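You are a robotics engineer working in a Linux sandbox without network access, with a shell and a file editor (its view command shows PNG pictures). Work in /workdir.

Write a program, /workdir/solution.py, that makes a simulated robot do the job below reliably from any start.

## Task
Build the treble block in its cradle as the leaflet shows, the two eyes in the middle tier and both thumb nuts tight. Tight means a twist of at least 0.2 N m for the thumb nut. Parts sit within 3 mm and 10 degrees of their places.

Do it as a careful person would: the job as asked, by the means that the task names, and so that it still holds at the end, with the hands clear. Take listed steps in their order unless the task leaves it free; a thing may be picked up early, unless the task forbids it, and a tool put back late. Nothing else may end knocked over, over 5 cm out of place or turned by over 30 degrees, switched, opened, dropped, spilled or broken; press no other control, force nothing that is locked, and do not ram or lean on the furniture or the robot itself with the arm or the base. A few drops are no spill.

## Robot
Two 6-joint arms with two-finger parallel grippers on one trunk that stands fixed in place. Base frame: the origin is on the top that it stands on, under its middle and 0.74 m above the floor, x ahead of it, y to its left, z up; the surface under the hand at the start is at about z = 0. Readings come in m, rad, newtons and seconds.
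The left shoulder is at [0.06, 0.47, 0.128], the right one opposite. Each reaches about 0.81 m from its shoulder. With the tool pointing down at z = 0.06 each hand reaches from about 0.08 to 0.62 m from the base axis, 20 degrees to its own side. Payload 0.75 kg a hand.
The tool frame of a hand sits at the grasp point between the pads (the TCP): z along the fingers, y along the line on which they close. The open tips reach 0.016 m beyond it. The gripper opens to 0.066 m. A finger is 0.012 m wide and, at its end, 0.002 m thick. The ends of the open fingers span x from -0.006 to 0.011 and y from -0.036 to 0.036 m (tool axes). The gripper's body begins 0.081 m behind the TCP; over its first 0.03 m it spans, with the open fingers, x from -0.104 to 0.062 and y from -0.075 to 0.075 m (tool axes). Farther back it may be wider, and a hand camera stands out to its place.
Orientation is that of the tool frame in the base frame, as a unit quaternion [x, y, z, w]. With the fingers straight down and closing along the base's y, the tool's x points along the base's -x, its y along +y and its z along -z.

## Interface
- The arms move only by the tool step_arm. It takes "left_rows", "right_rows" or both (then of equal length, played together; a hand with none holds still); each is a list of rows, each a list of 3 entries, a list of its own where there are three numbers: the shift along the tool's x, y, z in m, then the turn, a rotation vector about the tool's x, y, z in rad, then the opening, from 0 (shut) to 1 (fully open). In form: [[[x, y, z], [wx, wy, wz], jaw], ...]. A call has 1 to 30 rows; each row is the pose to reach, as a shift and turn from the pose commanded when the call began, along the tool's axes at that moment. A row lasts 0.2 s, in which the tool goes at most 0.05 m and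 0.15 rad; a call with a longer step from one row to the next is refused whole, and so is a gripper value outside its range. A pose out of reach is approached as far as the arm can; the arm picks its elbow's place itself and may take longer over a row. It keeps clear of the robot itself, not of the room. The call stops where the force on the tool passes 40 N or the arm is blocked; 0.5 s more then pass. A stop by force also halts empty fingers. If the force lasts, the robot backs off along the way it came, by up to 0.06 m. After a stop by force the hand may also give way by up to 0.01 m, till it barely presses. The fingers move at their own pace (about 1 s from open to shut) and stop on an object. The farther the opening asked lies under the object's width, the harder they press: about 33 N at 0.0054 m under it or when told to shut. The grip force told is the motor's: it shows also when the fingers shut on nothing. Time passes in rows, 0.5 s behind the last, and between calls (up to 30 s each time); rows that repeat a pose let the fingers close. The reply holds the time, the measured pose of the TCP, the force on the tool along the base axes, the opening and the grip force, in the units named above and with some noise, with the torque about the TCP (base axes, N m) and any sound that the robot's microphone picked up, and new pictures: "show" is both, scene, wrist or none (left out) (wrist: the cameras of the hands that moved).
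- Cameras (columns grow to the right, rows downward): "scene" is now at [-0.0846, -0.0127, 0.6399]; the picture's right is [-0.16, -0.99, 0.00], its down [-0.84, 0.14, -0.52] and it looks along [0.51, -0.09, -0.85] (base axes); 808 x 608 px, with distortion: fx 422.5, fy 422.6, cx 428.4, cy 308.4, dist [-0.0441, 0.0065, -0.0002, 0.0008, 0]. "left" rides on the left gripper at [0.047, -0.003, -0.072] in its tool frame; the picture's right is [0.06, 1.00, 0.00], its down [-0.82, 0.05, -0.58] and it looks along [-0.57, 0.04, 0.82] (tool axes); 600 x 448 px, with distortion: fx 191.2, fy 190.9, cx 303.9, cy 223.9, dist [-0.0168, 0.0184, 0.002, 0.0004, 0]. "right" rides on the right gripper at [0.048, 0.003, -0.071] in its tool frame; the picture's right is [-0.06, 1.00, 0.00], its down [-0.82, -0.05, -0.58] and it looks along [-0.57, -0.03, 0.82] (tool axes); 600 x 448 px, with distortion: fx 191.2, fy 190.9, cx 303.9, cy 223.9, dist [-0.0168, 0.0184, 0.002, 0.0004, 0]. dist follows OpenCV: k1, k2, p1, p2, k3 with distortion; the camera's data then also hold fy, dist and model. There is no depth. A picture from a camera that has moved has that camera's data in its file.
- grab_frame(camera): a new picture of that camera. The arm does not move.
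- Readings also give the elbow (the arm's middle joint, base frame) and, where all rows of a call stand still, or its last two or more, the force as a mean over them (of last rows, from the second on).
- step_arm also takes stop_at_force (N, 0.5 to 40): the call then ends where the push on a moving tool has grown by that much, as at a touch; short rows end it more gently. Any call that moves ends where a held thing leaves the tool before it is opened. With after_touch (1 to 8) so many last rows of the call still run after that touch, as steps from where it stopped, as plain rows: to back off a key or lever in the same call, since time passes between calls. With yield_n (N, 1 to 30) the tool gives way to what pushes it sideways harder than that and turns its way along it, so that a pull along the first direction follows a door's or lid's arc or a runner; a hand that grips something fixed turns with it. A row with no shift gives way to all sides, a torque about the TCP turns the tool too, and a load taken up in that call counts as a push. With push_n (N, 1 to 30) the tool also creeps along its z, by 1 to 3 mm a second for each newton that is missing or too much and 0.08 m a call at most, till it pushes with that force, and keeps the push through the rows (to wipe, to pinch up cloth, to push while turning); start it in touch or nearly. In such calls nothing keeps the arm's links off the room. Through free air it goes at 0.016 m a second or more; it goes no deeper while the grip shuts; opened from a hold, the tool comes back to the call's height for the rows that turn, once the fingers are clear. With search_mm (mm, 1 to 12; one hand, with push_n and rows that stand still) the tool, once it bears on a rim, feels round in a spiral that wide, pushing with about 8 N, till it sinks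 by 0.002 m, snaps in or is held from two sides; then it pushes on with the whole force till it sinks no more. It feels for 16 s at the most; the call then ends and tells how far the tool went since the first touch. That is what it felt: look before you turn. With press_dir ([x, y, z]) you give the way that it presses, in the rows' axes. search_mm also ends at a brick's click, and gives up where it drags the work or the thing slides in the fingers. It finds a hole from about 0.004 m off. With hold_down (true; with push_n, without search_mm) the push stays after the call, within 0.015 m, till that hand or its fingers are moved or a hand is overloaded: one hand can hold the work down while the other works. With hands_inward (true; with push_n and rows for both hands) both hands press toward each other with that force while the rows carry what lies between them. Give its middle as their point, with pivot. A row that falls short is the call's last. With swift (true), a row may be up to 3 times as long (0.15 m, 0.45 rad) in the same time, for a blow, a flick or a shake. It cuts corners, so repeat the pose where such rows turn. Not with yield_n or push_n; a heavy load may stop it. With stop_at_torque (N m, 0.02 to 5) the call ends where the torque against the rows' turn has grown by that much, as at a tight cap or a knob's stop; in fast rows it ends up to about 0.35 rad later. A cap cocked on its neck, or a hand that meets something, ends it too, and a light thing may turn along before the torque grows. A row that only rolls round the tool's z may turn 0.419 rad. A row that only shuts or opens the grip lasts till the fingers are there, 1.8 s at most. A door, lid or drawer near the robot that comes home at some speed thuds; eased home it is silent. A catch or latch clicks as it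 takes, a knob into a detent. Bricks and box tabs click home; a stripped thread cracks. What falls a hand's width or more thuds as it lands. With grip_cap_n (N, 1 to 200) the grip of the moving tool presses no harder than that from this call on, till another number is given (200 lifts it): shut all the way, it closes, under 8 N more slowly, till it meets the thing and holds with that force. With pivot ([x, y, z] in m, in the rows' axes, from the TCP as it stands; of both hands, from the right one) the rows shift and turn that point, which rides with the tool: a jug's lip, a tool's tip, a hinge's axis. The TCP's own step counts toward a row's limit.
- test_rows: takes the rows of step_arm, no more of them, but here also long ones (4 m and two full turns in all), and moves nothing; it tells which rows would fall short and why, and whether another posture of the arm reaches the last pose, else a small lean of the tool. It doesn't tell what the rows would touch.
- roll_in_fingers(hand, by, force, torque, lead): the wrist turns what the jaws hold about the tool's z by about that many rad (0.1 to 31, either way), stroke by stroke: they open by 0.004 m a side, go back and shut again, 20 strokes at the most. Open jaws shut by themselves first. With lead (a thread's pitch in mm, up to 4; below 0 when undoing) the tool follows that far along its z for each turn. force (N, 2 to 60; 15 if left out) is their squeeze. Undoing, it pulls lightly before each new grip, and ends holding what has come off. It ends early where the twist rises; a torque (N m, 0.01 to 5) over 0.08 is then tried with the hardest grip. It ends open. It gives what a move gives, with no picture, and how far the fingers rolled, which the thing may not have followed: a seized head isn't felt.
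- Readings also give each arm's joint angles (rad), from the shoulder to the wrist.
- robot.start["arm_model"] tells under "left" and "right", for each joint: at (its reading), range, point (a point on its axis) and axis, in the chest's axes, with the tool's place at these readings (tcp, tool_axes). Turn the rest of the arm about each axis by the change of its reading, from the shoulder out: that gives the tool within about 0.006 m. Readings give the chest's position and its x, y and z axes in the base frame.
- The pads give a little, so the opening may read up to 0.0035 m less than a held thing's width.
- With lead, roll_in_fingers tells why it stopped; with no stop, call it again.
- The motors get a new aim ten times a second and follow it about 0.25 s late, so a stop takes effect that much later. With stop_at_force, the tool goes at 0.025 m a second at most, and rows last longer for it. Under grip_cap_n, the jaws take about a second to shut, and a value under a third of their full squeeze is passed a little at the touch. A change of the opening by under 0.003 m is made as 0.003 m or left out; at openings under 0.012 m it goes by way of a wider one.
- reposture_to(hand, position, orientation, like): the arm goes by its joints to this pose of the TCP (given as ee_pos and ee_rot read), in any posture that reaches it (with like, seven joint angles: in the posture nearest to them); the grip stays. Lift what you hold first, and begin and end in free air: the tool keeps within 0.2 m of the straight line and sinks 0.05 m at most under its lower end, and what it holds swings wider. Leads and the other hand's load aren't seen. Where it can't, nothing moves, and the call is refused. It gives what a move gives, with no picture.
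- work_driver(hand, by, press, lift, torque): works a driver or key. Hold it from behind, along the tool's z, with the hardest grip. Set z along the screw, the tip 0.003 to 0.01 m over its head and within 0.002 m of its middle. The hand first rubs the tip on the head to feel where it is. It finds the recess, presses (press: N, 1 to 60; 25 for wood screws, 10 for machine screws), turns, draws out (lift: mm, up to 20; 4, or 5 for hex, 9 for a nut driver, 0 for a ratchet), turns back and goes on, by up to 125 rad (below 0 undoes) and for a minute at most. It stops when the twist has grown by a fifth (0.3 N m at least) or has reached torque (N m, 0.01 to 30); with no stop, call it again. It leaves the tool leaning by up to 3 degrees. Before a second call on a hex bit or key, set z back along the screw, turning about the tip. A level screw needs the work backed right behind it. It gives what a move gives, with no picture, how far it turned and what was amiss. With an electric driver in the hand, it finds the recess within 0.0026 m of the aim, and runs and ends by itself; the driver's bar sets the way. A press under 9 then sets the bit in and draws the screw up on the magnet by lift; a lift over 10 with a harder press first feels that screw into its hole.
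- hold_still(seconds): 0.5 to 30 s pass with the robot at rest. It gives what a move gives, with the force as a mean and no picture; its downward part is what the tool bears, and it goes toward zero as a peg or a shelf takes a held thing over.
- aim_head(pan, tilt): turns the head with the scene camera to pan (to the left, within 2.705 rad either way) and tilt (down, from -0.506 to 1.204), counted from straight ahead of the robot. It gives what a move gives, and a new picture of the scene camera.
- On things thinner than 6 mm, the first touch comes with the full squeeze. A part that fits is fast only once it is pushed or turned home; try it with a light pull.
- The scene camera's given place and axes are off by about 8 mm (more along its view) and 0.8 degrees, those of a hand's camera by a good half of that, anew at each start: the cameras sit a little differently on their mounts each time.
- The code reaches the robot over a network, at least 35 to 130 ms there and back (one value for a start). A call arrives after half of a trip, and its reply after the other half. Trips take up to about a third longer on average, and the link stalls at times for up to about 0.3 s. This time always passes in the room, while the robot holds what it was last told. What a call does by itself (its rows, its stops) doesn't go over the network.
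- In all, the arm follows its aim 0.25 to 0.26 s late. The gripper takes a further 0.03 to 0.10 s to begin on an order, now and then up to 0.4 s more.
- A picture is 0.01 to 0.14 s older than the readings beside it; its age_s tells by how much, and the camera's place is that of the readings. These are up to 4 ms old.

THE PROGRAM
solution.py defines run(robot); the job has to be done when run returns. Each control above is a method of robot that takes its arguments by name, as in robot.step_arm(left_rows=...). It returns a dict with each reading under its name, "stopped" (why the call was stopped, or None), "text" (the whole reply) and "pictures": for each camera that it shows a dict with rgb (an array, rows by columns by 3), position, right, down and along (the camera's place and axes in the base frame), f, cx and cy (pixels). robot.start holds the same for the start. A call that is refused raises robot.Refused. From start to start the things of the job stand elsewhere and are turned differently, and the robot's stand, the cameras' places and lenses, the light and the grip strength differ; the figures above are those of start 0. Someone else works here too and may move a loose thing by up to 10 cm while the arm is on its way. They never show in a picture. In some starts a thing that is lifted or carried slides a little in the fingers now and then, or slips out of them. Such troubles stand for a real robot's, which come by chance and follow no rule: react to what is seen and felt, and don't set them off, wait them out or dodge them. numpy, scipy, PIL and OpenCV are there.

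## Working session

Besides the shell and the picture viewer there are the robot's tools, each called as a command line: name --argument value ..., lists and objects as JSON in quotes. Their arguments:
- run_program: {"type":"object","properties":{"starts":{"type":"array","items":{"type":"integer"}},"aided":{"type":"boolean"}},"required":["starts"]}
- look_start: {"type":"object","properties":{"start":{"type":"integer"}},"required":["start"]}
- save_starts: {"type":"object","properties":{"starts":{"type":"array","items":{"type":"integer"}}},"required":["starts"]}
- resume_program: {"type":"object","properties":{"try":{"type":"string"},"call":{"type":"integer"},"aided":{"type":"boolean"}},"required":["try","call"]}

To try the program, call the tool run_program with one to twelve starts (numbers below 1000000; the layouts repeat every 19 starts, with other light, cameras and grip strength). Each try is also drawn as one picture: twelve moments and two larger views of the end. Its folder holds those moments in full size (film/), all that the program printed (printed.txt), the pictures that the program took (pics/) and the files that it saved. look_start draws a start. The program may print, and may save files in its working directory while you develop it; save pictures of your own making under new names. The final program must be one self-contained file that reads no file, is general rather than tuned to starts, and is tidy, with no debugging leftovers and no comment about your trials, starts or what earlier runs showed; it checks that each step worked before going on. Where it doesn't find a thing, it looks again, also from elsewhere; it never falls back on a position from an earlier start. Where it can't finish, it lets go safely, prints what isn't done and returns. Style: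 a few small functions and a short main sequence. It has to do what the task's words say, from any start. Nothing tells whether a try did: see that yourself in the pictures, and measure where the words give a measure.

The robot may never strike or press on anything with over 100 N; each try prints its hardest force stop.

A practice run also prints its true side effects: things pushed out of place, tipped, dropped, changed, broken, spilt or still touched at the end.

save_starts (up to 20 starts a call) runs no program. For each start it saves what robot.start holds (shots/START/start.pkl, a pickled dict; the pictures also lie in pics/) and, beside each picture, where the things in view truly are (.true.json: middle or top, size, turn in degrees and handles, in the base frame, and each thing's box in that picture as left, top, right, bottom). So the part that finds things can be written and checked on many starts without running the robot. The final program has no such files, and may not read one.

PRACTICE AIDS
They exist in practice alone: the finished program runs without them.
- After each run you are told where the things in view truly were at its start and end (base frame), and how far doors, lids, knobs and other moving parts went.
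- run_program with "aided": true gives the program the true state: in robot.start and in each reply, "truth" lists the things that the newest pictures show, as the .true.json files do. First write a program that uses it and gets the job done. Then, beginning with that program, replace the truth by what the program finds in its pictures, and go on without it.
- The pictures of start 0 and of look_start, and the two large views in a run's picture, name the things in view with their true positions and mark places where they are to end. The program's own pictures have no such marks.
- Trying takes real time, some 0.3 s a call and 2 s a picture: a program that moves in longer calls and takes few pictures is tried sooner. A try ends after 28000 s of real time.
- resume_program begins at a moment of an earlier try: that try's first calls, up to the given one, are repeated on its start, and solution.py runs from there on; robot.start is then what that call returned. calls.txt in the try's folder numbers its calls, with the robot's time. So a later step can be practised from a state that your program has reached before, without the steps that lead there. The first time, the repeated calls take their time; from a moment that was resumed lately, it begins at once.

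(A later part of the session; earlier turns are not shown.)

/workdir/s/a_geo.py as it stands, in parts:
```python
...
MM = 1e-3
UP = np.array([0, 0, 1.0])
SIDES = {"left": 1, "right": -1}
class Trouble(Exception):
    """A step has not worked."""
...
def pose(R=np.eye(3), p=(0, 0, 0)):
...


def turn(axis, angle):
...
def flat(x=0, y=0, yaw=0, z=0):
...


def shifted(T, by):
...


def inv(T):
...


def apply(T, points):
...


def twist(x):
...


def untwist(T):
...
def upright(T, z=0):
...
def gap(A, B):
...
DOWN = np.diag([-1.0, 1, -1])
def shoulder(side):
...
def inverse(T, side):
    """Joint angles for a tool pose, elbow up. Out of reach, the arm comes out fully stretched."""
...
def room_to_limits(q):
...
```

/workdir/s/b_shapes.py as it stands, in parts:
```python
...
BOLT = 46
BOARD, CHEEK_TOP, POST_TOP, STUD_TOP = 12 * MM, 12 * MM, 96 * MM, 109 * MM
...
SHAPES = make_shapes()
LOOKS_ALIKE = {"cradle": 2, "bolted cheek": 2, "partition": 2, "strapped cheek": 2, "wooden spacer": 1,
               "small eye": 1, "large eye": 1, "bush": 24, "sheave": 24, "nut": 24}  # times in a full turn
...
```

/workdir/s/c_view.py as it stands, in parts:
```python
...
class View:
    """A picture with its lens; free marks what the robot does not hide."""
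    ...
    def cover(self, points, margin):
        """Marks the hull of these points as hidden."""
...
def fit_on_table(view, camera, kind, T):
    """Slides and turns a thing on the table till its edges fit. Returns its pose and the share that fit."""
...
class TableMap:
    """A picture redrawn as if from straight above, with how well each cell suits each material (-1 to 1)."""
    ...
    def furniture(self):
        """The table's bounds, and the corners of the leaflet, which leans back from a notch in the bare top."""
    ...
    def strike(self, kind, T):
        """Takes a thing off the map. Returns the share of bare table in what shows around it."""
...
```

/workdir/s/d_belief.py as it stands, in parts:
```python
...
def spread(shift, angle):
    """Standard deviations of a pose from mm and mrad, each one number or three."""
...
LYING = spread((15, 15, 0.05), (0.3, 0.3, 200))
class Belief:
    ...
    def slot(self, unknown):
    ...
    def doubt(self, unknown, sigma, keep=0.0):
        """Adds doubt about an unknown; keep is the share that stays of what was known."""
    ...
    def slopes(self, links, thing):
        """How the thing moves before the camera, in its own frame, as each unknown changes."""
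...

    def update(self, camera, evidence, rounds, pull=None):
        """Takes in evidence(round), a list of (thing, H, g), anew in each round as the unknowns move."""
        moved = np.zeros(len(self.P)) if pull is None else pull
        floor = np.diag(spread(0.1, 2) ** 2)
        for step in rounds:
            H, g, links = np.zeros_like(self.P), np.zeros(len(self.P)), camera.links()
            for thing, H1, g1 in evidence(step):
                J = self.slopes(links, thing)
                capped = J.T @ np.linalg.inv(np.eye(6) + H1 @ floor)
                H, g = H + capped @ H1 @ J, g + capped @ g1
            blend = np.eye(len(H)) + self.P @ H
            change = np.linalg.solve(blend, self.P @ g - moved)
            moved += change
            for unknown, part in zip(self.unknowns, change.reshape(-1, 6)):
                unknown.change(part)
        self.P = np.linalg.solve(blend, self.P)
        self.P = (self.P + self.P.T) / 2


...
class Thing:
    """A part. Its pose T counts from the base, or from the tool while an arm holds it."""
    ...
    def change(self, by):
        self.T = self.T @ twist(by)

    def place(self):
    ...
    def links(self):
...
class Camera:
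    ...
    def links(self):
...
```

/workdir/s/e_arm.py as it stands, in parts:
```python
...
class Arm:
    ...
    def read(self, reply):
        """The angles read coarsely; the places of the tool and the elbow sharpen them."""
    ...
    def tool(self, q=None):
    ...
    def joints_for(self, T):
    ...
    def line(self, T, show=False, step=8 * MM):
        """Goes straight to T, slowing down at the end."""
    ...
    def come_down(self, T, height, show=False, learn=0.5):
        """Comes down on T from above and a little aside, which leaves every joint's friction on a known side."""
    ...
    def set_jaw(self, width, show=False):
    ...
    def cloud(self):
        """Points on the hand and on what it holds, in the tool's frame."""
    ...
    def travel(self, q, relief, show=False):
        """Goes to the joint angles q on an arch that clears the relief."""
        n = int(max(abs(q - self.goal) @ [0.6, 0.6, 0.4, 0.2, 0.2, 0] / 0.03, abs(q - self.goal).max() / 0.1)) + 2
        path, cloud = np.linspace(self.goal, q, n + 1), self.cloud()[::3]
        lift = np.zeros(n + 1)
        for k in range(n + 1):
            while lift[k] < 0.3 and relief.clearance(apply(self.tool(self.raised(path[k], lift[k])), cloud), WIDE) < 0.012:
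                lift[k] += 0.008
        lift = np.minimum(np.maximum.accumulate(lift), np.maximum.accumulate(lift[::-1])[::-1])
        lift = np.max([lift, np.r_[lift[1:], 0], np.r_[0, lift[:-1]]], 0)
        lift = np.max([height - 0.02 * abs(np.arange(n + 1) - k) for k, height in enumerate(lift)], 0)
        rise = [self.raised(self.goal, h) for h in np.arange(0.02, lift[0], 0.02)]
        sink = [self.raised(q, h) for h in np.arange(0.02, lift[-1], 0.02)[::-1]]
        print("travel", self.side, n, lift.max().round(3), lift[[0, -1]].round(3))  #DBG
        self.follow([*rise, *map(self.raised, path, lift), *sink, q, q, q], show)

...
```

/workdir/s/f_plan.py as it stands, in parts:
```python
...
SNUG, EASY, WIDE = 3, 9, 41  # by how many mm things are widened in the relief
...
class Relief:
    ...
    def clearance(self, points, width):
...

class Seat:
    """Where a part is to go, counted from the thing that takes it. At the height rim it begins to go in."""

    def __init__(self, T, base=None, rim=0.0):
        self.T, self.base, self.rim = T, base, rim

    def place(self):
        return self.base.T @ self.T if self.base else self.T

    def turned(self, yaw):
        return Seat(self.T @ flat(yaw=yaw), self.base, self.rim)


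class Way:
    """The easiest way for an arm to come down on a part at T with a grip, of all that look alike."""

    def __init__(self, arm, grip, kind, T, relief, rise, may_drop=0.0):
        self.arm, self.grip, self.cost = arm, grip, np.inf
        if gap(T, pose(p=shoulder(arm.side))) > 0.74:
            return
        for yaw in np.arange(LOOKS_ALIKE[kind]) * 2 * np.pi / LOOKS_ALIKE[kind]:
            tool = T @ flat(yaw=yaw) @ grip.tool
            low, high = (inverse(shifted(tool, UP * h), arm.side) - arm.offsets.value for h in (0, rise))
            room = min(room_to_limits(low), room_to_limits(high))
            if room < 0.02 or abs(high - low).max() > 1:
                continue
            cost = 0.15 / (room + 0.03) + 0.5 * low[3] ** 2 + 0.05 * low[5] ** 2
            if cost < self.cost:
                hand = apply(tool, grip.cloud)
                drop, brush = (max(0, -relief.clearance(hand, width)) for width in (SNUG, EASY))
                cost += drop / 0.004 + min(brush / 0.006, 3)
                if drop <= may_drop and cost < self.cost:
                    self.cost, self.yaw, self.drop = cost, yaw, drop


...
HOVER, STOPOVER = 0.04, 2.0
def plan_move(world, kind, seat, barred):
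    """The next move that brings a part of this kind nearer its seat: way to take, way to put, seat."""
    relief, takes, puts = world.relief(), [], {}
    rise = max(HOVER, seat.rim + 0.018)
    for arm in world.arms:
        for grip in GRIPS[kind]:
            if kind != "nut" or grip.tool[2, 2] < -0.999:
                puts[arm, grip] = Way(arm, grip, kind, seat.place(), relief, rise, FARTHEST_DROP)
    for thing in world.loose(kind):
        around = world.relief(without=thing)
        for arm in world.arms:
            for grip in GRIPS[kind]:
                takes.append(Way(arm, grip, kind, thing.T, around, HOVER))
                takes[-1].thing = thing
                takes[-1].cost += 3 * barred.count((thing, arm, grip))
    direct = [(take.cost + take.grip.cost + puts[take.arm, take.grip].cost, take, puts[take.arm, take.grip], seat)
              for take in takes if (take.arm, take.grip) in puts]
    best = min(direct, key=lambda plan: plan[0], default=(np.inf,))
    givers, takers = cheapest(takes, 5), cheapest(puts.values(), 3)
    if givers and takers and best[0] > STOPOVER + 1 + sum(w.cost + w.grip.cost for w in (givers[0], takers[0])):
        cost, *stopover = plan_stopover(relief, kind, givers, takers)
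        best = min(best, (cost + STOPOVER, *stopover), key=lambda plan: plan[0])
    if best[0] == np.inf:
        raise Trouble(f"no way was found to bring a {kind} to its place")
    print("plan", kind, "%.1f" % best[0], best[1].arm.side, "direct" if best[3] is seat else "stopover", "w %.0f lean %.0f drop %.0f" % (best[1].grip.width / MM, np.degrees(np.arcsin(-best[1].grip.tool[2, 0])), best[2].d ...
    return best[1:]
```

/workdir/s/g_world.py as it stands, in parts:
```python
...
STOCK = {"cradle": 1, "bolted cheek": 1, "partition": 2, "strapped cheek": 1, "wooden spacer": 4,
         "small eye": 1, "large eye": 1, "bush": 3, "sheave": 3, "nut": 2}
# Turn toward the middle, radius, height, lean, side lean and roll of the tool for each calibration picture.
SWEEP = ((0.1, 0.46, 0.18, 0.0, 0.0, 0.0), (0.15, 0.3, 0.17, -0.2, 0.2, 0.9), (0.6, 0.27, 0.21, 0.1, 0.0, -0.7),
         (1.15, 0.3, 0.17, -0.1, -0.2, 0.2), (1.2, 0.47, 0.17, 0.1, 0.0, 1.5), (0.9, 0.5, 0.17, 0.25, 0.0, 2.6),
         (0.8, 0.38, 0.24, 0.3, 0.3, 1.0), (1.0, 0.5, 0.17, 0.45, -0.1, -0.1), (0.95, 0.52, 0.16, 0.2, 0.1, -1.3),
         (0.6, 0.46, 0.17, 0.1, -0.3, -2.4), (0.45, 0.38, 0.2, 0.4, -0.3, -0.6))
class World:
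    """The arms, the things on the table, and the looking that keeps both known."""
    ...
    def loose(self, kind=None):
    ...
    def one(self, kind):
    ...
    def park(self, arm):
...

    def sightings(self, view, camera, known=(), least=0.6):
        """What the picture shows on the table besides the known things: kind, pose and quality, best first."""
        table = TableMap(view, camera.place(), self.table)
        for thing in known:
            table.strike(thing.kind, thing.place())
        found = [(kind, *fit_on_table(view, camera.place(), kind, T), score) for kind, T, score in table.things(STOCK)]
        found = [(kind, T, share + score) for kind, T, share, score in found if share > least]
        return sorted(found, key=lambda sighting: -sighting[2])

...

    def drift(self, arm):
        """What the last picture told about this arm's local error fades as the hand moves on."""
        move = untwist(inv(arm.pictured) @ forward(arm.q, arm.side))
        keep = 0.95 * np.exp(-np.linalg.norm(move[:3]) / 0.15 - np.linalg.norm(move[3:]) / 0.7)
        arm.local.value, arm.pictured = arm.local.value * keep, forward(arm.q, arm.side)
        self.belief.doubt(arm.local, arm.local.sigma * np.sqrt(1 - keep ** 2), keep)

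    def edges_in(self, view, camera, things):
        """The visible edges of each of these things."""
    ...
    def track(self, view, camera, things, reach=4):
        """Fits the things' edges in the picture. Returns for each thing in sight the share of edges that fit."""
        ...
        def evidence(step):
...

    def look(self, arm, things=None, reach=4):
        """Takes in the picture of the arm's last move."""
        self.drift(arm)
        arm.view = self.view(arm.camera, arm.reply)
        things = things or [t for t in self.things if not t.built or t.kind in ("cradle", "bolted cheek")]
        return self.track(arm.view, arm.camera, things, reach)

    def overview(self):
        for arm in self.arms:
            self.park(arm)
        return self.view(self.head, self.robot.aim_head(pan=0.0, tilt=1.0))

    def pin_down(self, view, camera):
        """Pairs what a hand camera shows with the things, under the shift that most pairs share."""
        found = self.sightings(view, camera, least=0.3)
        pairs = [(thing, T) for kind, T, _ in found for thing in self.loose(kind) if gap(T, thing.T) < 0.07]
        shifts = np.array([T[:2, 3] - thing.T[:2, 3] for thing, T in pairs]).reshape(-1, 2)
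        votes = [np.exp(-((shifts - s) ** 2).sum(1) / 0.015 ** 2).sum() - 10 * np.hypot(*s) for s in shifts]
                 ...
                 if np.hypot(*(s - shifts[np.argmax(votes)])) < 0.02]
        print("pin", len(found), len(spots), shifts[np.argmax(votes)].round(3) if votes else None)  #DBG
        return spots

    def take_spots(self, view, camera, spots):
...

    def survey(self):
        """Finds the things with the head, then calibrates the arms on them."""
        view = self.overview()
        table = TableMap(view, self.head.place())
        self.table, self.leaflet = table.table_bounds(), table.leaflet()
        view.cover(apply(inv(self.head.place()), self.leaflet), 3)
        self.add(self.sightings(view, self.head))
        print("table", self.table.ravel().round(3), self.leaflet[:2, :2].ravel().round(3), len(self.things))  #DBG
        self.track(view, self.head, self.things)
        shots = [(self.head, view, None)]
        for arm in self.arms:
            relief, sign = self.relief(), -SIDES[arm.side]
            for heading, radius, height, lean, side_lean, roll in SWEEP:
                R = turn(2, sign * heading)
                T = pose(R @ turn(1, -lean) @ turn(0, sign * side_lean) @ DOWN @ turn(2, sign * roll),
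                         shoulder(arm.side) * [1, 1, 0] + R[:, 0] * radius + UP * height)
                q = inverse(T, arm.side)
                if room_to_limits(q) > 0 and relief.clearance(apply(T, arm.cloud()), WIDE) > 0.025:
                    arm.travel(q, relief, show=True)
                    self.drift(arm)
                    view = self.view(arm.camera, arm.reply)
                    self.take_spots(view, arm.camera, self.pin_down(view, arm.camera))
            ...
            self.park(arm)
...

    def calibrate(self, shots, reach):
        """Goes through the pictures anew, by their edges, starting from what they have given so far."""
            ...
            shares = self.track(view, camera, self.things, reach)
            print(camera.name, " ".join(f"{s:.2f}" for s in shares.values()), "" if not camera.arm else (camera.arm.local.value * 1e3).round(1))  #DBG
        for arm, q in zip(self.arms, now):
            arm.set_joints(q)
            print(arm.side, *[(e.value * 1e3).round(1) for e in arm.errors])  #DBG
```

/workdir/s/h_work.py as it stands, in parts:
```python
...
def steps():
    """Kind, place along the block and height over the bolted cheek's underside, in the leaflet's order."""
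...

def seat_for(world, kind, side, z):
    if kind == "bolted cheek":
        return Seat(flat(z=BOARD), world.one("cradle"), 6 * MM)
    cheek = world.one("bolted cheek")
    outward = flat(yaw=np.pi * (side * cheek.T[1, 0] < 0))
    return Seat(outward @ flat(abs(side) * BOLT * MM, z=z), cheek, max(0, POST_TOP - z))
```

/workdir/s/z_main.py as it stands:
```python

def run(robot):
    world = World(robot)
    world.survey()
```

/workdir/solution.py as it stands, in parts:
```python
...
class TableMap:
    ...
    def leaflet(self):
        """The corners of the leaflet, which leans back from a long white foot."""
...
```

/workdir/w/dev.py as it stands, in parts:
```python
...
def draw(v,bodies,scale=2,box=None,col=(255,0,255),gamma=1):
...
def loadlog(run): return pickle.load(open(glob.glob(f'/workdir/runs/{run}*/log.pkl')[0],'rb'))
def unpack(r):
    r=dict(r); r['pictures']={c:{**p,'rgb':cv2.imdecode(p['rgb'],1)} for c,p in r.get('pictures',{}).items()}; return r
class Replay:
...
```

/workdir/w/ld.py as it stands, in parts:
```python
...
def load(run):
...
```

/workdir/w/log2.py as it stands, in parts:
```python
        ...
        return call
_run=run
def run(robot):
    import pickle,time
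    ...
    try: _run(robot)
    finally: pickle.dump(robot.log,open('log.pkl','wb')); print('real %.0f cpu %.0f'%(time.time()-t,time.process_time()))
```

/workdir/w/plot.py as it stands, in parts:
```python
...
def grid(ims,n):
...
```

```bash
cd /workdir
python3 - <<'E'
p='/workdir/s/d_belief.py'; s=open(p).read()
s=s.replace('''    def update(self, camera, evidence, rounds, pull=None):
        """Takes in evidence(round), a list of (thing, H, g), anew in each round as the unknowns move."""
        moved = np.zeros(len(self.P)) if pull is None else pull
''','''    def attach(self, thing, arm):
        """From now on the thing's pose counts from this arm's tool."""
        F = np.eye(len(self.P))
        F[self.slot(thing)] = self.slopes(arm.links(), thing)
        self.P = F @ self.P @ F.T
        thing.T, thing.holder, arm.load = inv(arm.tool()) @ thing.T, arm, thing

    def update(self, camera, evidence, rounds):
        """Takes in evidence(round), a list of (thing, H, g), anew in each round as the unknowns move."""
        moved = np.zeros(len(self.P))
''')
s=s.replace('''        self.T = self.T @ twist(by)
''','''        self.T = self.T @ twist(by * [1, 1, 1, 1, 1, LOOKS_ALIKE[self.kind] < 3])
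''')
open(p,'w').write(s)

p='/workdir/s/g_world.py'; s=open(p).read()
a=s.index('    def sightings('); b=s.index('    def drift(')
s=s[:a]+'''    def sightings(self, view, camera, known=(), least=0.38):
        """What the picture shows on the table besides the known things: kind, pose and quality, best first."""
        table, found = TableMap(view, camera.place(), self.table), []
        for thing in known:
            table.strike(thing.kind, thing.place())
        for kind, T, score in table.things(STOCK):
            fits = [(k, *fit_on_table(view, camera.place(), k, T)) for k in {kind, TWINS.get(kind, kind)}]
            kind, T, share = max(fits, key=lambda fit: fit[2])
            if share > least and share + score > least + 0.6:
                found.append((kind, T, share + score))
        return sorted(found, key=lambda sighting: -sighting[2])

    def missing(self):
        return [kind for kind, n in STOCK.items() if sum(thing.kind == kind for thing in self.things) < n]

    def add(self, sightings):
        for kind, T, quality in sightings:
            if kind in self.missing() and all(gap(T, thing.place()) > 0.015 for thing in self.loose()):
                print("add", kind, T[:2, 3].round(3), "%.2f" % quality) if len(self.belief.P) > 170 else 0  #DBG
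                self.things.append(Thing(kind, T))
                self.belief.doubt(self.things[-1], LYING)

'''+s[b:]
s=s.replace('''# Turn toward the middle''','''TWINS = {"bush": "nut", "nut": "bush", "small eye": "large eye", "large eye": "small eye"}
# Turn toward the middle''')
a=s.index('    def look('); b=s.index('    def overview(')
s=s[:a]+'''    def look(self, arm, also=(), reach=4):
        """Takes in the picture of the arm's last move. Returns the share of fitting edges of each thing in sight."""
        self.drift(arm)
        arm.view = self.view(arm.camera, arm.reply)
        things = [t for t in self.things if not t.built or t.kind == "bolted cheek" or t in also]
        shares = self.track(arm.view, arm.camera, things, reach)
        self.debug(arm, shares)  #DBG
        return shares

    def take_stock(self, view, camera, shares):
        """Forgets the loose things that are no longer in their places, and adds those that have turned up."""
        for thing in self.loose():
            if shares.get(thing, 1) < 0.3 and self.in_plain_sight(view, camera, thing):
                print("gone", thing.kind, thing.T[:2, 3].round(3), shares[thing])  #DBG
                self.things.remove(thing)
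        if self.missing():
            self.add(self.sightings(view, camera, self.things))

    def in_plain_sight(self, view, camera, thing):
        edges = self.edges_in(view, camera, [thing]).get(thing, ())
        near = camera.arm is None or np.linalg.norm(thing.T[:3, 3] - camera.place()[:3, 3]) < 0.25
        return near and thing.kind != "cradle" and len(edges) > 0.4 * sum(len(p.rims) for p in SHAPES[thing.kind])

    def recount(self):
        """Looks over the table with the head, and with the hands while a part is missing."""
        view = self.overview()
        self.take_stock(view, self.head, self.track(view, self.head, self.loose()))
        for arm in self.arms:
            for q in self.sweep(arm):
                if self.missing():
                    arm.travel(q, self.relief(), show=True)
                    shares = self.look(arm)
                    self.take_stock(arm.view, arm.camera, shares)
            self.park(arm)

    def sweep(self, arm):
        """Joint angles from which the hand's camera sees its half of the table, turned all sorts of ways."""
        relief, sign = self.relief(), -SIDES[arm.side]
        for heading, radius, height, lean, side_lean, roll in SWEEP:
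            R = turn(2, sign * heading)
            T = pose(R @ turn(1, -lean) @ turn(0, sign * side_lean) @ DOWN @ turn(2, sign * roll),
                     shoulder(arm.side) * [1, 1, 0] + R[:, 0] * radius + UP * height)
            q = inverse(T, arm.side)
            if room_to_limits(q) > 0 and relief.clearance(apply(T, arm.cloud()), WIDE) > 0.025:
                yield q

'''+s[b:]
a=s.index('    def survey('); b=s.index('    def calibrate(')
s=s[:a]+'''    def survey(self):
        """Finds the things with the head, then calibrates the arms on them."""
        view = self.overview()
        self.table, self.leaflet = TableMap(view, self.head.place()).furniture()
        view.cover(apply(inv(self.head.place()), self.leaflet), 3)
        self.add(self.sightings(view, self.head))
        print("table", self.table.ravel().round(3), self.leaflet[:2, :2].ravel().round(3), self.missing())  #DBG
        self.track(view, self.head, self.things)
        shots = [(self.head, view, None)]
        for arm in self.arms:
            for q in self.sweep(arm):
                arm.travel(q, self.relief(), show=True)
                self.drift(arm)
                view = self.view(arm.camera, arm.reply)
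                self.take_spots(view, arm.camera, self.pin_down(view, arm.camera))
                shots.append((arm.camera, view, arm.q))
            self.park(arm)
        for reach in (5, 3):
            self.calibrate(shots, reach)

'''+s[b:]
s=s.replace('''            print(camera.name, " ".join(f"{s:.2f}" for s in shares.values()), "" if not camera.arm else (camera.arm.local.value * 1e3).round(1))  #DBG
''','''            print("poor", camera.name, " ".join(f"{s:.2f}" for s in shares.values())) if reach < 4 and np.mean(list(shares.values())) < 0.75 else 0  #DBG
''')
s=s.replace('''            print(arm.side, *[(e.value''','''            reach < 4 and print(arm.side, *[(e.value''')
s=s.replace('''        print("pin", len(found), len(spots), shifts[np.argmax(votes)].round(3) if votes else None)  #DBG
''','')
open(p,'w').write(s)

p='/workdir/s/e_arm.py'; s=open(p).read()
s=s.replace('''        print("travel", self.side, n, lift.max().round(3), lift[[0, -1]].round(3))  #DBG
''','')
open(p,'w').write(s)

p='/workdir/s/f_plan.py'; s=open(p).read()
a=s.index('class Seat'); b=s.index('class Way')
s=s[:a]+'''class Seat:
    """Where a part is to go, counted from the thing that takes it, and the heights at which it has to thread on."""

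    def __init__(self, T, base=None, rims=(0.0,)):
        self.T, self.base, self.rims = T, base, rims

    def place(self, height=0.0):
        return shifted(upright(self.base.T, self.base.T[2, 3]) @ self.T if self.base else self.T, UP * height)

    def turned(self, yaw):
        return Seat(self.T @ flat(yaw=yaw), self.base, self.rims)


'''+s[b:]
s=s.replace("rise = max(HOVER, seat.rim + 0.018)","rise = seat.rims[0] + 0.015")
s=s.replace("shifted(upright(self.base.T, self.base.T[2, 3]) @ self.T if self.base else self.T, UP * height)","(self.base.T if self.base else np.eye(4)) @ shifted(self.T, UP * height)")
open(p,'w').write(s)

p='/workdir/s/h_work.py'; s=open(p).read()
a=s.index('def seat_for')
s=s[:a]+'''def seat_for(world, kind, side, z):
    if kind == "bolted cheek":
        return Seat(flat(z=BOARD), world.one("cradle"), (6 * MM,))
    cheek = world.one("bolted cheek")
    T = flat(yaw=np.pi * (side * cheek.T[1, 0] < 0)) @ flat(abs(side) * BOLT * MM, z=z)
    rims = {"nut": (0,), "bush": (POST_TOP - z,), "sheave": (POST_TOP - z, 16 * MM)}
    return Seat(T, cheek, rims.get(kind, (STUD_TOP - z, POST_TOP - z)))


# ---------------------------------------------------------------- taking and putting

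def offset(thing, T):
    """How far the thing is from T: sideways at the worse of its ends, and upward."""
    reach = 0.046 if LOOKS_ALIKE[thing.kind] == 2 else 0.007 * (LOOKS_ALIKE[thing.kind] == 1)
    ends = apply(inv(T) @ thing.place(), np.array([[reach, 0, 0], [-reach, 0, 0]]))
    return np.hypot(ends[:, 0] - [reach, -reach], ends[:, 1]).max(), ends[:, 2].mean()


def pick(world, way):
    arm, thing = way.arm, way.thing
    hold = flat(yaw=way.yaw) @ way.grip.tool
    arm.jaw = way.grip.opening
    arm.travel(arm.joints_for(shifted(thing.T @ hold, UP * (HOVER + 0.015))), world.relief())
    for height in (HOVER, 0, 0, 0):
        arm.come_down(shifted(thing.T @ hold, UP * height), 0.015 if height else 0.03, show=True)
        shares = world.look(arm)
        world.take_stock(arm.view, arm.camera, shares)
        if shares.get(thing, 0) < 0.35:
            raise Trouble(f"the {thing.kind} is not where it was")
        miss = arm.tool()[:3, 3] - (thing.T @ hold)[:3, 3]
        print("  pick", (miss / MM - UP * height / MM).round(1), "share %.2f" % shares[thing])  #DBG
        if np.hypot(*miss[:2]) < 2 * MM and miss[2] < 1.5 * MM:
            break
    else:
        raise Trouble(f"the fingers do not get round the {thing.kind}")
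    arm.set_jaw(0)
    print("  width %.1f of %.1f" % (arm.width / MM, way.grip.width / MM), arm.reply[arm.side + "_grasp_force"])  #DBG
    if not -5 * MM < arm.width - way.grip.width < 2 * MM:
        raise Trouble(f"the {thing.kind} is not between the fingers")
    world.belief.attach(thing, arm)
    world.belief.doubt(thing, spread((1.5, 1.5, 0.2), (8, 8, 50)), keep=1)
    arm.line(shifted(arm.tool(arm.goal), UP * 0.03), show=True)
    watch_load(world, arm, reach=7)
    print("  in hand", (untwist(hold @ thing.T) * 1e3).round(1))  #DBG


def watch_load(world, arm, also=(), reach=4):
    """Takes in a picture of what the hand holds, which may have slid since the last one."""
    world.belief.doubt(arm.load, spread(0.05, 1), keep=1)
    shares = world.look(arm, also, reach)
    if shares.get(arm.load, 0) < 0.4:
        raise Trouble(f"the {arm.load.kind} has slipped")


def line_up(world, arm, seat, height, tolerance):
    """Comes down to this height over the seat, again and again, till the part is right above it."""
    for attempt in range(8):
        arm.come_down(seat.place(height) @ inv(arm.load.T), 0.012, show=True)
        watch_load(world, arm)
        print("  line", (untwist(inv(seat.place(height)) @ arm.load.place()) * 1e3).round(1))  #DBG
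        if offset(arm.load, seat.place(height))[0] < tolerance * (1 + attempt / 5):
            return
    raise Trouble(f"the {arm.load.kind} cannot be lined up")


def lower(world, arm, seat, height, show=False):
    """Lowers the part to this height over its seat, by steps short enough to press but lightly if it catches."""
    start = offset(arm.load, seat.place())[1]
    for step in np.linspace(start, height, int((start - height) / 0.016) + 2)[1:]:
        arm.line(seat.place(step) @ inv(arm.load.T), show=show and step == height, step=3 * MM)
        print("  lower %.0f" % (step / MM), (untwist(inv(seat.place(step)) @ arm.load.place()) * 1e3).round(1), np.round(arm.reply[arm.side + "_contact_force"], 1))  #DBG
        if offset(arm.load, seat.place(step))[1] > 4 * MM:
            return False
    return True


def thread_on(world, arm, seat, drop):
    """Brings the held part over its seat and down."""
    above = seat.place(seat.rims[0] + 0.02) @ inv(arm.load.T)
    aside = (shoulder(arm.side) * [1, 0.3, 0] - above[:3, 3]) * [1, 1, 0]
    arm.travel(arm.joints_for(shifted(above, 0.06 * aside / np.linalg.norm(aside) + UP * 0.012)), world.relief(), show=True)
    watch_load(world, arm)
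    for attempt in range(4):
        line_up(world, arm, seat, seat.rims[0] + 4 * MM, 0.4 * MM if seat.base else 2 * MM)
        for rim in seat.rims[1:]:
            if lower(world, arm, seat, rim + 3 * MM, show=True):
                watch_load(world, arm)
                print("  rim", (untwist(inv(seat.place(rim + 3 * MM)) @ arm.load.place()) * 1e3).round(1))  #DBG
        if lower(world, arm, seat, max(drop, seat.rims[-1] - 7 * MM)) and lower(world, arm, seat, drop):
            return
        arm.line(seat.place(seat.rims[0] + 0.01) @ inv(arm.load.T))
    raise Trouble(f"the {arm.load.kind} catches on its way down")


def let_go(world, arm, opening, T):
    """Opens the hand on a part that is to lie at T."""
    thing = arm.load
    arm.set_jaw(opening)
    thing.T, thing.holder, arm.load = T, None, None
    world.belief.doubt(thing, spread((1, 1, 1), (10, 10, 40)))


def put(world, way, seat):
    arm, thing = way.arm, way.arm.load
    thread_on(world, arm, seat, way.drop)
    let_go(world, arm, way.grip.opening, seat.place())
    thing.built = seat.base is not None
    if thing.built and thing.kind != "bolted cheek":
        world.belief.doubt(seat.base, spread((0.5, 0.5, 0), (0.5, 0.5, 8)), keep=1)
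    arm.line(shifted(arm.tool(arm.goal), UP * (seat.rims[0] + 0.025)), show=True)
    shares = world.look(arm, [thing])
    print("  put", (untwist(inv(seat.place()) @ thing.T) * 1e3).round(1), "share %.2f" % shares.get(thing, 0))  #DBG


def fit_part(world, kind, side, z):
    """Brings a part of this kind to its seat, by way of the table where one grip will not do."""
    for move in range(4):
        seat = seat_for(world, kind, side, z)
        take, give, to = plan_move(world, kind, seat, [])
        for arm in world.arms:
            if arm is not take.arm:
                world.park(arm)
        pick(world, take)
        put(world, give, to.turned(give.yaw - take.yaw))
        if to is seat:
            return
'''
open(p,'w').write(s)
open('/workdir/s/z_main.py','w').write('''

def run(robot):
    world = World(robot)
    world.survey()
    for kind, side, z in steps()[:6]:
        fit_part(world, kind, side, z)
''')
s=open('/workdir/w/log2.py').read()
if 'def _debug' not in s:
    s=s.replace('_run=run\n','''LOOKS=[]
def _debug(w,arm,shares):
    cam=arm.camera.place()
    LOOKS.append((len(w.robot.log)-1 if hasattr(w.robot,'log') else 0,arm.side,cam,[(t.kind,t.place(),shares.get(t),bool(t.holder),t.built) for t in w.things],cv2.imencode('.png',arm.view.free)[1],arm.tool()))
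World.debug=_debug
_run=run
''').replace("finally: pickle.dump(robot.log,open('log.pkl','wb'));","finally: pickle.dump(robot.log,open('log.pkl','wb')); pickle.dump(LOOKS,open('looks.pkl','wb'));")
    open('/workdir/w/log2.py','w').write(s)
E
./mk && echo ok
```

```text
ok
```

run_program --starts '[4]' --aided true

```text
start 4: the program ran to its end; ended at 510 s after 137 calls; force stops 0; side effects: none; picture: runs/018_start4/film.png
truly, at the start (base frame, m): bolted cheek middle [0.453, 0.21, 0.054], turned 56.0 degrees; wooden spacer middle [0.219, 0.405, 0.009], turned 115.0 degrees; wooden spacer middle [0.235, -0.009, 0.009], turned 28.0 degrees; sheave bush middle [0.111, 0.096, 0.008], turned 167.0 degrees; block sheave middle [0.303, 0.24, 0.008], turned 20.0 degrees; block partition middle [0.198, 0.13, 0.005], turned -67.0 degrees; large eye spacer middle [0.486, 0.346, 0.009], turned 142.0 degrees; small eye spacer middle [0.504, 0.462, 0.009], turned -20.0 degrees; sheave bush middle [0.491, 0.104, 0.008], turned 79.0 degrees; block sheave middle [0.378, -0.187, 0.008], turned -102.0 degrees; block partition middle [0.172, -0.271, 0.005], turned -127.0 degrees; wooden spacer middle [0.367, 0.486, 0.009], turned 50.0 degrees; wooden spacer middle [0.109, 0.276, 0.009], turned 144.0 degrees; sheave bush middle [0.444, -0.163, 0.008], turned 140.0 degrees; block sheave middle [0.373, -0.078, 0.008], turned -128.0 degrees; strapped cheek middle [0.333, 0.367, 0.007], turned 6.0 degrees
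truly, at the end (base frame, m): bolted cheek middle [0.339, 0.08, 0.066], turned 90.0 degrees; wooden spacer middle [0.219, 0.405, 0.009], turned 115.0 degrees; wooden spacer middle [0.339, 0.031, 0.033], turned -89.0 degrees; block sheave middle [0.339, 0.08, 0.032], turned 7.0 degrees; block partition middle [0.339, 0.08, 0.046], turned -90.0 degrees; large eye spacer middle [0.486, 0.346, 0.009], turned 142.0 degrees; small eye spacer middle [0.504, 0.462, 0.009], turned -20.0 degrees; sheave bush middle [0.491, 0.104, 0.008], turned 79.0 degrees; block sheave middle [0.378, -0.187, 0.008], turned -102.0 degrees; block partition middle [0.172, -0.271, 0.005], turned -127.0 degrees; wooden spacer middle [0.339, 0.129, 0.033], turned 91.0 degrees; wooden spacer middle [0.109, 0.276, 0.009], turned 144.0 degrees; sheave bush middle [0.444, -0.163, 0.008], turned 140.0 degrees; block sheave middle [0.373, -0.078, 0.008], turned -128.0 degrees; strapped cheek middle [0.333, 0.367, 0.007], turned 6.0 degrees; thumb nut middle [0.328, -0.328, 0.007], turned 136.0 degrees
2 -1.2  1.3 -0.4 -3.1] [ 4.4 -7.5  6.1]
  lower 15 [ 0.2 -1.  -1.2 -0.3  1.8 -2.3] [ 4.4 -6.   5.7]
  lower 0 [ 0.7 -0.9  0.8  1.8 -0.2  0.3] [ 2.9 -4.6  9.2]
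  put [ 1.2  0.4  0.1  0.7  0.9 30.2] share 0.75
plan bush 2.3 left direct w 19 lean -15 drop 3 take 0.2 put 1.9 [0.11 0.09]
  pick [-0.6  0.9 -1.4] share 0.81
  pick [-0.  -0.2 -0.1] share 0.75
  width 18.5 of 19.4 28.4
  in hand [ 0.7 -0.5  0.9 -3.8 -2.1  0.6]
  line [ 0.2 -0.7 -2.1  3.4  4.1 -4.1]
  line [-0.  -0.1 -1.7  0.7 -1.8  0.7]
  lower 77 [-0.3 -0.4 -0.2 -0.4  0.3 -3.4] [ 4.3 -6.8  6.6]
  lower 62 [ 0.3 -0.2  1.5 -3.2 -1.5 -0.4] [ 2.2 -0.6  4.5]
  lower 47 [ 0.1 -0.2 -0.2 -1.9 -0.3 -2.4] [ 5.1 -7.3  5.1]
  lower 33 [-0.  -0.2  1.1 -3.5 -2.1 -0.6] [ 5.  -5.4  6.3]
  lower 18 [ 0.3 -0.4  1.4 -0.7 -1.3 -1.8] [ 3.3 -4.6  6.2]
  lower 3 [ 0.3 -0.5  1.2 -2.3 -1.2 -0.3] [ 3.1 -4.8  5.7]
  put [ 1.8 -0.7  0.   0.9  0.6 -7.6] share 0.87
plan sheave 0.5 left direct w 52 lean -5 drop 0 take 0.2 put 0.3 [0.3  0.23]
  pick [-2.   0.2  0. ] share 0.90
  pick [-0.4 -0.8  0.7] share 0.84
  width 49.7 of 51.7 29.4
  in hand [-0.5  0.6 -0.5  3.5  3.3 -1.6]
  line [-0.8 -0.5 -0.1  0.7  3.5  3.6]
  line [ 0.3 -0.  -0.5  3.7  2.4  2.4]
  lower 74 [ 0.1 -0.2 -2.1  2.6  0.2 -0.7] [ 5.4 -5.1  4.4]
  lower 60 [ 0.3 -0.2  0.4 -0.5 -2.  -0.2] [ 2.1 -3.7  5.9]
  lower 46 [ 0.3 -0.7  0.6 -0.4 -3.3 -1.7] [ 3.4 -3.7  6.3]
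  lower 33 [-0.  -0.8  0.4  1.5 -3.2 -3.7] [ 3.  -2.7  5.2]
  lower 19 [ 0.1 -0.5 -0.2  0.9 -2.7 -2.8] [ 3.5 -4.5  6.5]
  rim [ 0.1 -0.6 -0.4 -0.6 -0.5 -3.4]
  lower 9 [ 0.1 -0.2 -0.3  0.2 -2.8 -4.6] [ 3.4 -4.2  4.2]
  lower 0 [ 0.1 -0.4  0.7  0.4 -1.9 -4.7] [ 1.1 -2.5  4.6]
  put [-0.3 -0.1  0.4 -0.4 -2.9 -6.7] share 0.87
plan partition 0.5 left direct w 58 lean -5 drop 0 take 0.2 put 0.3 [0.2  0.13]
  pick [0.6 0.2 0.3] share 0.94
  pick [ 0.5  0.2 -0. ] share 0.89
  width 57.1 of 58.0 29.1
  in hand [-0.6  0.1  1.5 -3.7  7.8 -3.1]
  line [-0.4  0.6 -0.2 -2.  -0.4 -1.7]
  line [-0.4  0.2 -0.3 -3.   0.3 -1.6]
  line [-0.4  0.   0.7 -2.1 -0.3 -2.2]
  lower 70 [-0.1  0.3  0.2 -1.6  0.1 -2.1] [ 3.8 -4.2  6. ]
  rim [-0.2  0.2  0.1 -2.4 -0.  -2.5]
  lower 60 [-0.   0.4  0.2 -4.1 -0.3 -2. ] [ 2.6 -3.6  6.4]
  lower 45 [ 0.1  0.2  0.2 -4.2  1.  -1.6] [ 2.7 -4.3  7.3]
  lower 30 [ 0.4  0.5  0.2 -2.6 -1.4  0.3] [ 0.8 -1.2  4.2]
  lower 15 [ 0.1  0.   0.3 -2.   1.4 -0.1] [ 3.2 -4.6  5.5]
  lower 0 [-0.1  0.   0.6 -2.3 -0.4 -0.1] [ 2.9 -3.   6. ]
  put [ 0.1 -0.2 -0.9 -0.4  1.4 -1.4] share 0.89
real 451 cpu 37
```

```bash
cd /workdir
head -58 runs/018_start4/printed.txt | cut -c1-170
```

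```text
add bush [0.123 0.074] 1.39
table [ 0.002 -0.588  0.771  0.677] [ 0.557 -0.114  0.557  0.313] []
left [  3.1   6.2   1.9 -10.1   8.6  14.9] [ 0.  -0.2  0.1 -2.3 -3.6  0. ] [ 3.9 -2.5  0.8 -0.7 -3.2 -4.4] [ 0.2  0.3 -0.1  0.6 -0.1  0.3] [ 1.2  6.7  0.9 -8.1  7.   5.7]
right [ 12.5   4.3 -12.  -49.4  30.6  -1.4] [ 0.  -0.6 -0.1  1.7 -6.8  0. ] [ 0.8 -3.7  0.8  2.2  8.1  0.5] [-0.1 -0.   0.1  0.3 -0.8 -0.3] [ 0.8  4.7  4.7 -2.2  0.3  0.3
plan bolted cheek 0.5 left direct w 12 lean -5 drop 0 take 0.2 put 0.2 [0.46 0.2 ]
  pick [ 0.6 -0.9  0.9] share 0.84
  pick [0.5 0.1 0.4] share 0.84
  width 11.3 of 12.0 29.2
  in hand [-0.1  0.2 -0.1  2.4  3.4  3.4]
  line [ 0.6  0.6 -2.6  5.8 -1.2 -1.7]
  line [ 0.8 -0.9 -1.2 -2.1 -3.3  3. ]
  line [ 0.6 -0.4 -0.1 -0.6 -1.2  3.6]
  line [-0.3  0.  -0.7 -1.5 -0.2  2.2]
  lower 0 [ 0.5  0.8  0.5  2.3 -2.  -1.1] [-2.6  5.9  3. ]
  lower 0 [ 0.5  0.7  0.4  2.3 -1.9 -3. ] [-2.5  4.2  4. ]
  put [ 0.2  0.6  0.3  2.1  1.3 -3.3] share 0.97
plan wooden spacer 0.8 left direct w 53 lean -5 drop 0 take 0.3 put 0.6 [0.37 0.48]
  pick [-0.7 -0.7  0.8] share 0.93
  pick [ 0.2 -0.1  0.3] share 0.87
  width 51.8 of 53.4 29.1
  in hand [-0.1  0.3  0.5 -2.3 -3.   2.8]
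  line [-0.8 -0.1  1.5 -7.9  4.6 -0.4]
  line [-0.3 -0.5  0.6 -2.6 -0.5  1.6]
  line [ 0.1 -0.2  0.1  0.7 -2.6 -3.6]
  lower 87 [-0.2 -0.1 -0.4  2.2 -2.1  0. ] [ 2.  -3.5  6.2]
  rim [-0.4 -0.3 -0.3 -0.3 -1.4  0.2]
  lower 77 [0.2 0.3 0.5 2.2 0.3 4.6] [ 1.2 -3.   5.7]
  lower 62 [ 0.1 -0.2  0.4  2.3  0.2  9. ] [ 2.7 -2.7  6. ]
  lower 46 [ 0.2 -0.6  0.5  1.   2.3 11.2] [ 2.8 -3.7  5.6]
  lower 31 [ 0.5 -0.5  0.7  1.6  0.5  9.8] [ 1.9 -2.3  6.5]
  lower 15 [ 0.6 -0.7  0.   0.1  1.1 12. ] [ 2.2 -2.6  5.7]
  lower 0 [ 0.8 -0.6  1.2 -0.4  2.7 12.9] [-0.3 -0.6  9.6]
  put [ 1.4 -0.2  0.   0.4  1.2 -0.1] share 0.70
plan wooden spacer 0.8 left direct w 53 lean -5 drop 0 take 0.4 put 0.4 [ 0.23 -0.02]
  pick [ 0.5 -0.9 -0. ] share 0.88
  pick [-0.4 -0.1  0.4] share 0.90
  width 51.8 of 53.4 28.7
  in hand [ 1.2  0.1  0.5  0.4 -5.3  1.4]
  line [ 0.3  0.1  1.6  6.2 -3.  -0.2]
  lower 87 [ 0.3 -0.1 -0.5  2.   1.4 -2.2] [ 3.6 -4.7  6.6]
  rim [ 0.4 -0.1 -0.4  4.2  1.3 -1.9]
  lower 77 [ 0.5 -0.4 -0.3  2.4  0.3 -1. ] [ 4.4 -4.7  6.5]
  lower 61 [ 0.2 -1.1 -1.3  0.6  1.5 -3.8] [ 2.9 -6.3  6.7]
  lower 46 [ 0.5 -1.  -0.7  1.4  1.7 -4.4] [ 2.5 -4.6  6. ]
  lower 31 [ 0.3 -1.2 -1.2  1.3 -0.4 -3.1] [ 4.4 -7.5  6.1]
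  lower 15 [ 0.2 -1.  -1.2 -0.3  1.8 -2.3] [ 4.4 -6.   5.7]
  lower 0 [ 0.7 -0.9  0.8  1.8 -0.2  0.3] [ 2.9 -4.6  9.2]
  put [ 1.2  0.4  0.1  0.7  0.9 30.2] share 0.75
plan bush 2.3 left direct w 19 lean -15 drop 3 take 0.2 put 1.9 [0.11 0.09]
  pick [-0.6  0.9 -1.4] share 0.81
  pick [-0.  -0.2 -0.1] share 0.75
  width 18.5 of 19.4 28.4
  in hand [ 0.7 -0.5  0.9 -3.8 -2.1  0.6]
  line [ 0.2 -0.7 -2.1  3.4  4.1 -4.1]
  line [-0.  -0.1 -1.7  0.7 -1.8  0.7]
  lower 77 [-0.3 -0.4 -0.2 -0.4  0.3 -3.4] [ 4.3 -6.8  6.6]
  lower 62 [ 0.3 -0.2  1.5 -3.2 -1.5 -0.4] [ 2.2 -0.6  4.5]
  lower 47 [ 0.1 -0.2 -0.2 -1.9 -0.3 -2.4] [ 5.1 -7.3  5.1]
```

View /workdir/runs/018_start4/film.png

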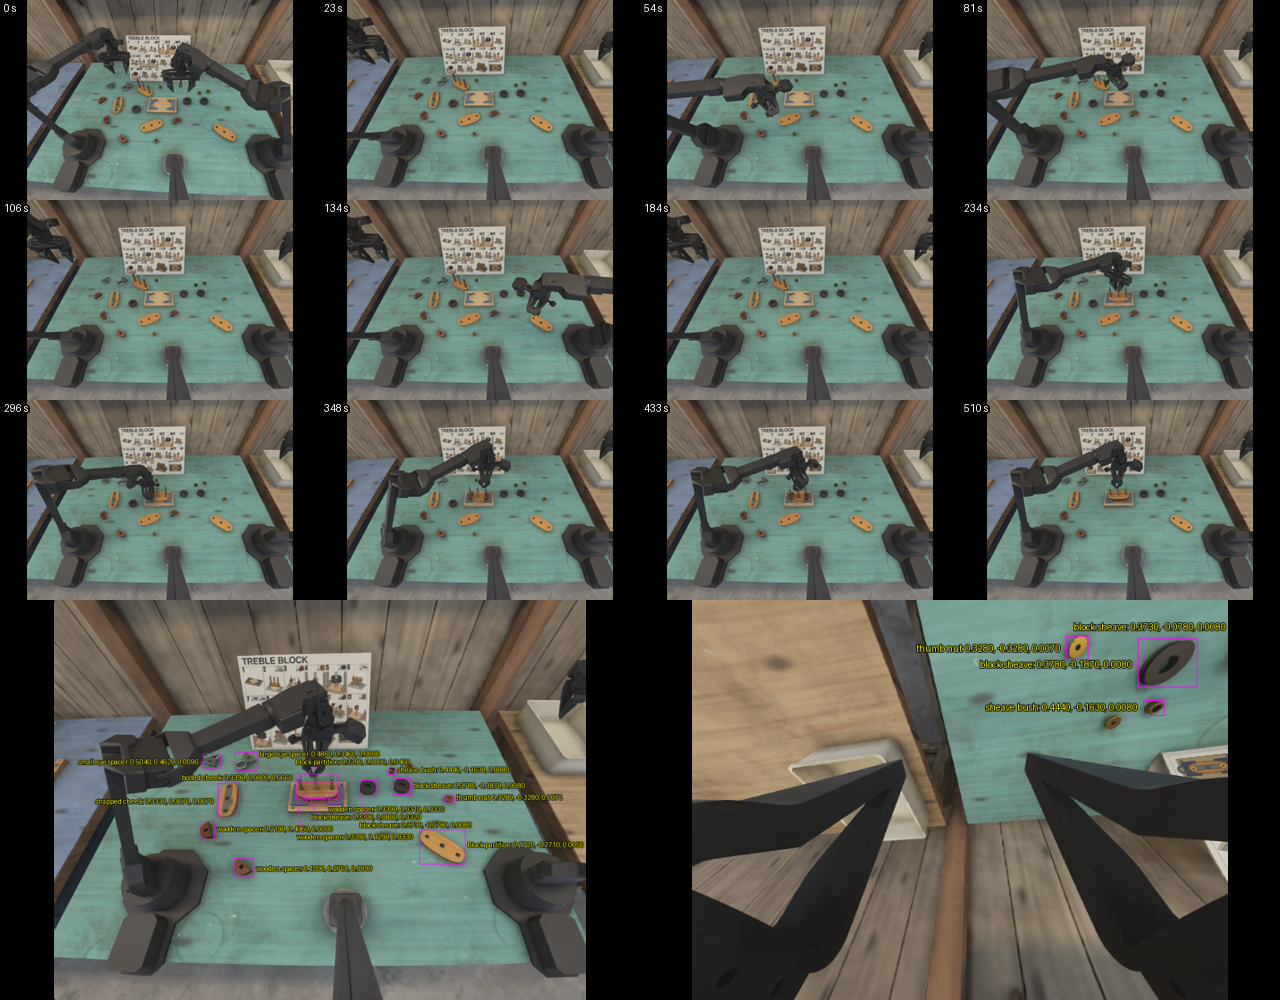

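```bash
cd /workdir && cat > w/lk.py <<'E'
"""lk.py RUN [idx ...]: list the looks of a run or draw some."""
from dev import *
run=sys.argv[1]; log=loadlog(run); L=pickle.load(open(glob.glob(f'runs/{run}*/looks.pkl')[0],'rb'))
args=[a for a in sys.argv[2:] if not a.startswith('-')]; raw='-r' in sys.argv; full='-f' in sys.argv
if not args:
    for i,(n,side,cam,th,free,tool) in enumerate(L):
        print(i,n,side[0],(tool[:3,3]*1e3).round().astype(int),' '.join(f"{k[:3]}{'H' if h else 'B' if b else ''}:{s:.2f}" for k,T,s,h,b in th if s is not None and (h or b or s<.5 or k=='cradle')))
else:
    ims=[]
    for i in map(int,args):
        n,side,cam,th,free,tool=L[i]; v=View(unpack(log[n][2])['pictures'][side]); v.free=cv2.imdecode(free,0)
        im=draw(v,[] if raw else [(k,inv(cam)@T) for k,T,s,h,b in th if np.linalg.norm(T[:3,3]-cam[:3,3])<.35],*((1,None) if full else (2,(170,70,440,330))),gamma=.7)
        cv2.putText(im,str(i),(5,20),0,.7,(0,255,255),2); ims.append(im)
    cv2.imwrite('w/a.png',grid(ims,min(3,len(ims))))
E
python3 w/lk.py 018 | cut -c1-100 | awk 'NR>8' 
```

```text
8 48 l [343  72 131] par:0.40 cra:0.96 bolB:0.97
9 51 l [364 473  59] lar:0.32
10 52 l [365 473  18] 
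11 54 l [364 473  48] wooH:0.95
12 56 l [282 120 171] wooH:0.81 cra:0.96 bolB:0.87
13 57 l [341 114 144] wooH:0.84 cra:0.94 bolB:0.91
14 58 l [342 114 143] wooH:0.82 cra:0.93 bolB:0.88
15 59 l [342 115 143] wooH:0.83 cra:0.96 bolB:0.84
16 60 l [342 114 128] wooH:0.79 cra:0.93 bolB:0.83
17 68 l [342 113 164] wooB:0.70 cra:0.95 bolB:0.81
18 70 l [228 -20  58] cra:0.94 bolB:0.88
19 71 l [227 -19  18] cra:0.95 bolB:0.83
20 73 l [227 -20  48] wooH:0.96 cra:0.94 bolB:0.85
21 74 l [284  56 172] wooH:0.88 cra:0.95 bolB:0.84
22 75 l [341  36 144] wooH:0.90 cra:0.96 bolB:0.84
23 76 l [341  36 128] wooH:0.89 cra:0.96 bolB:0.87
24 84 l [340  35 164] wooB:0.75 cra:0.97 bolB:0.73
25 87 l [113  87  56] 
26 88 l [114  86  18] 
27 90 l [113  85  47] busH:0.71
28 92 l [282  85 158] cra:0.96 bolB:0.86 busH:0.83
29 93 l [340  70 127] cra:0.99 bolB:0.80 busH:0.81
30 94 l [341  71 128] cra:0.98 bolB:0.82 busH:0.73
31 102 l [340  71 154] cra:0.99 bolB:0.81 busB:0.87
32 105 l [305 232  58] cra:0.97 bolB:0.87
33 106 l [306 231  18] cra:0.95 bolB:0.86
34 108 l [307 232  47] cra:0.96 sheH:0.68 bolB:0.91
35 109 l [285  85 159] cra:0.87 sheH:0.71 bolB:0.86
36 110 l [342  71 131] cra:0.98 sheH:0.69 bolB:0.80
37 111 l [343  72 130] cra:0.97 sheH:0.71 bolB:0.81
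38 116 l [342  71  61] cra:0.97 she:0.00 sheH:0.62 bolB:0.87
39 120 l [343  72 153] cra:0.98 sheB:0.87 bolB:0.82
40 122 l [200 122  58] cra:0.97 bolB:0.89
41 123 l [200 122  18] cra:0.91 bolB:1.00
42 125 l [200 121  47] parH:0.90 cra:0.98
43 126 l [281  86 170] parH:0.86 cra:0.97 bolB:0.93
44 127 l [340  72 141] parH:0.88 cra:0.85 bolB:0.71
45 128 l [340  71 141] parH:0.89 cra:0.95 bolB:0.78
46 129 l [340  71 142] parH:0.87 cra:0.90 bolB:0.80
47 130 l [340  72 128] parH:0.86 cra:0.90 bolB:0.83
48 137 l [340  71 162] parB:0.89 cra:0.98 bolB:0.84
```

```bash
cd /workdir && python3 w/lk.py 018 15 17 30 31 37 38 43 46 47
```

```text
(no output)
```

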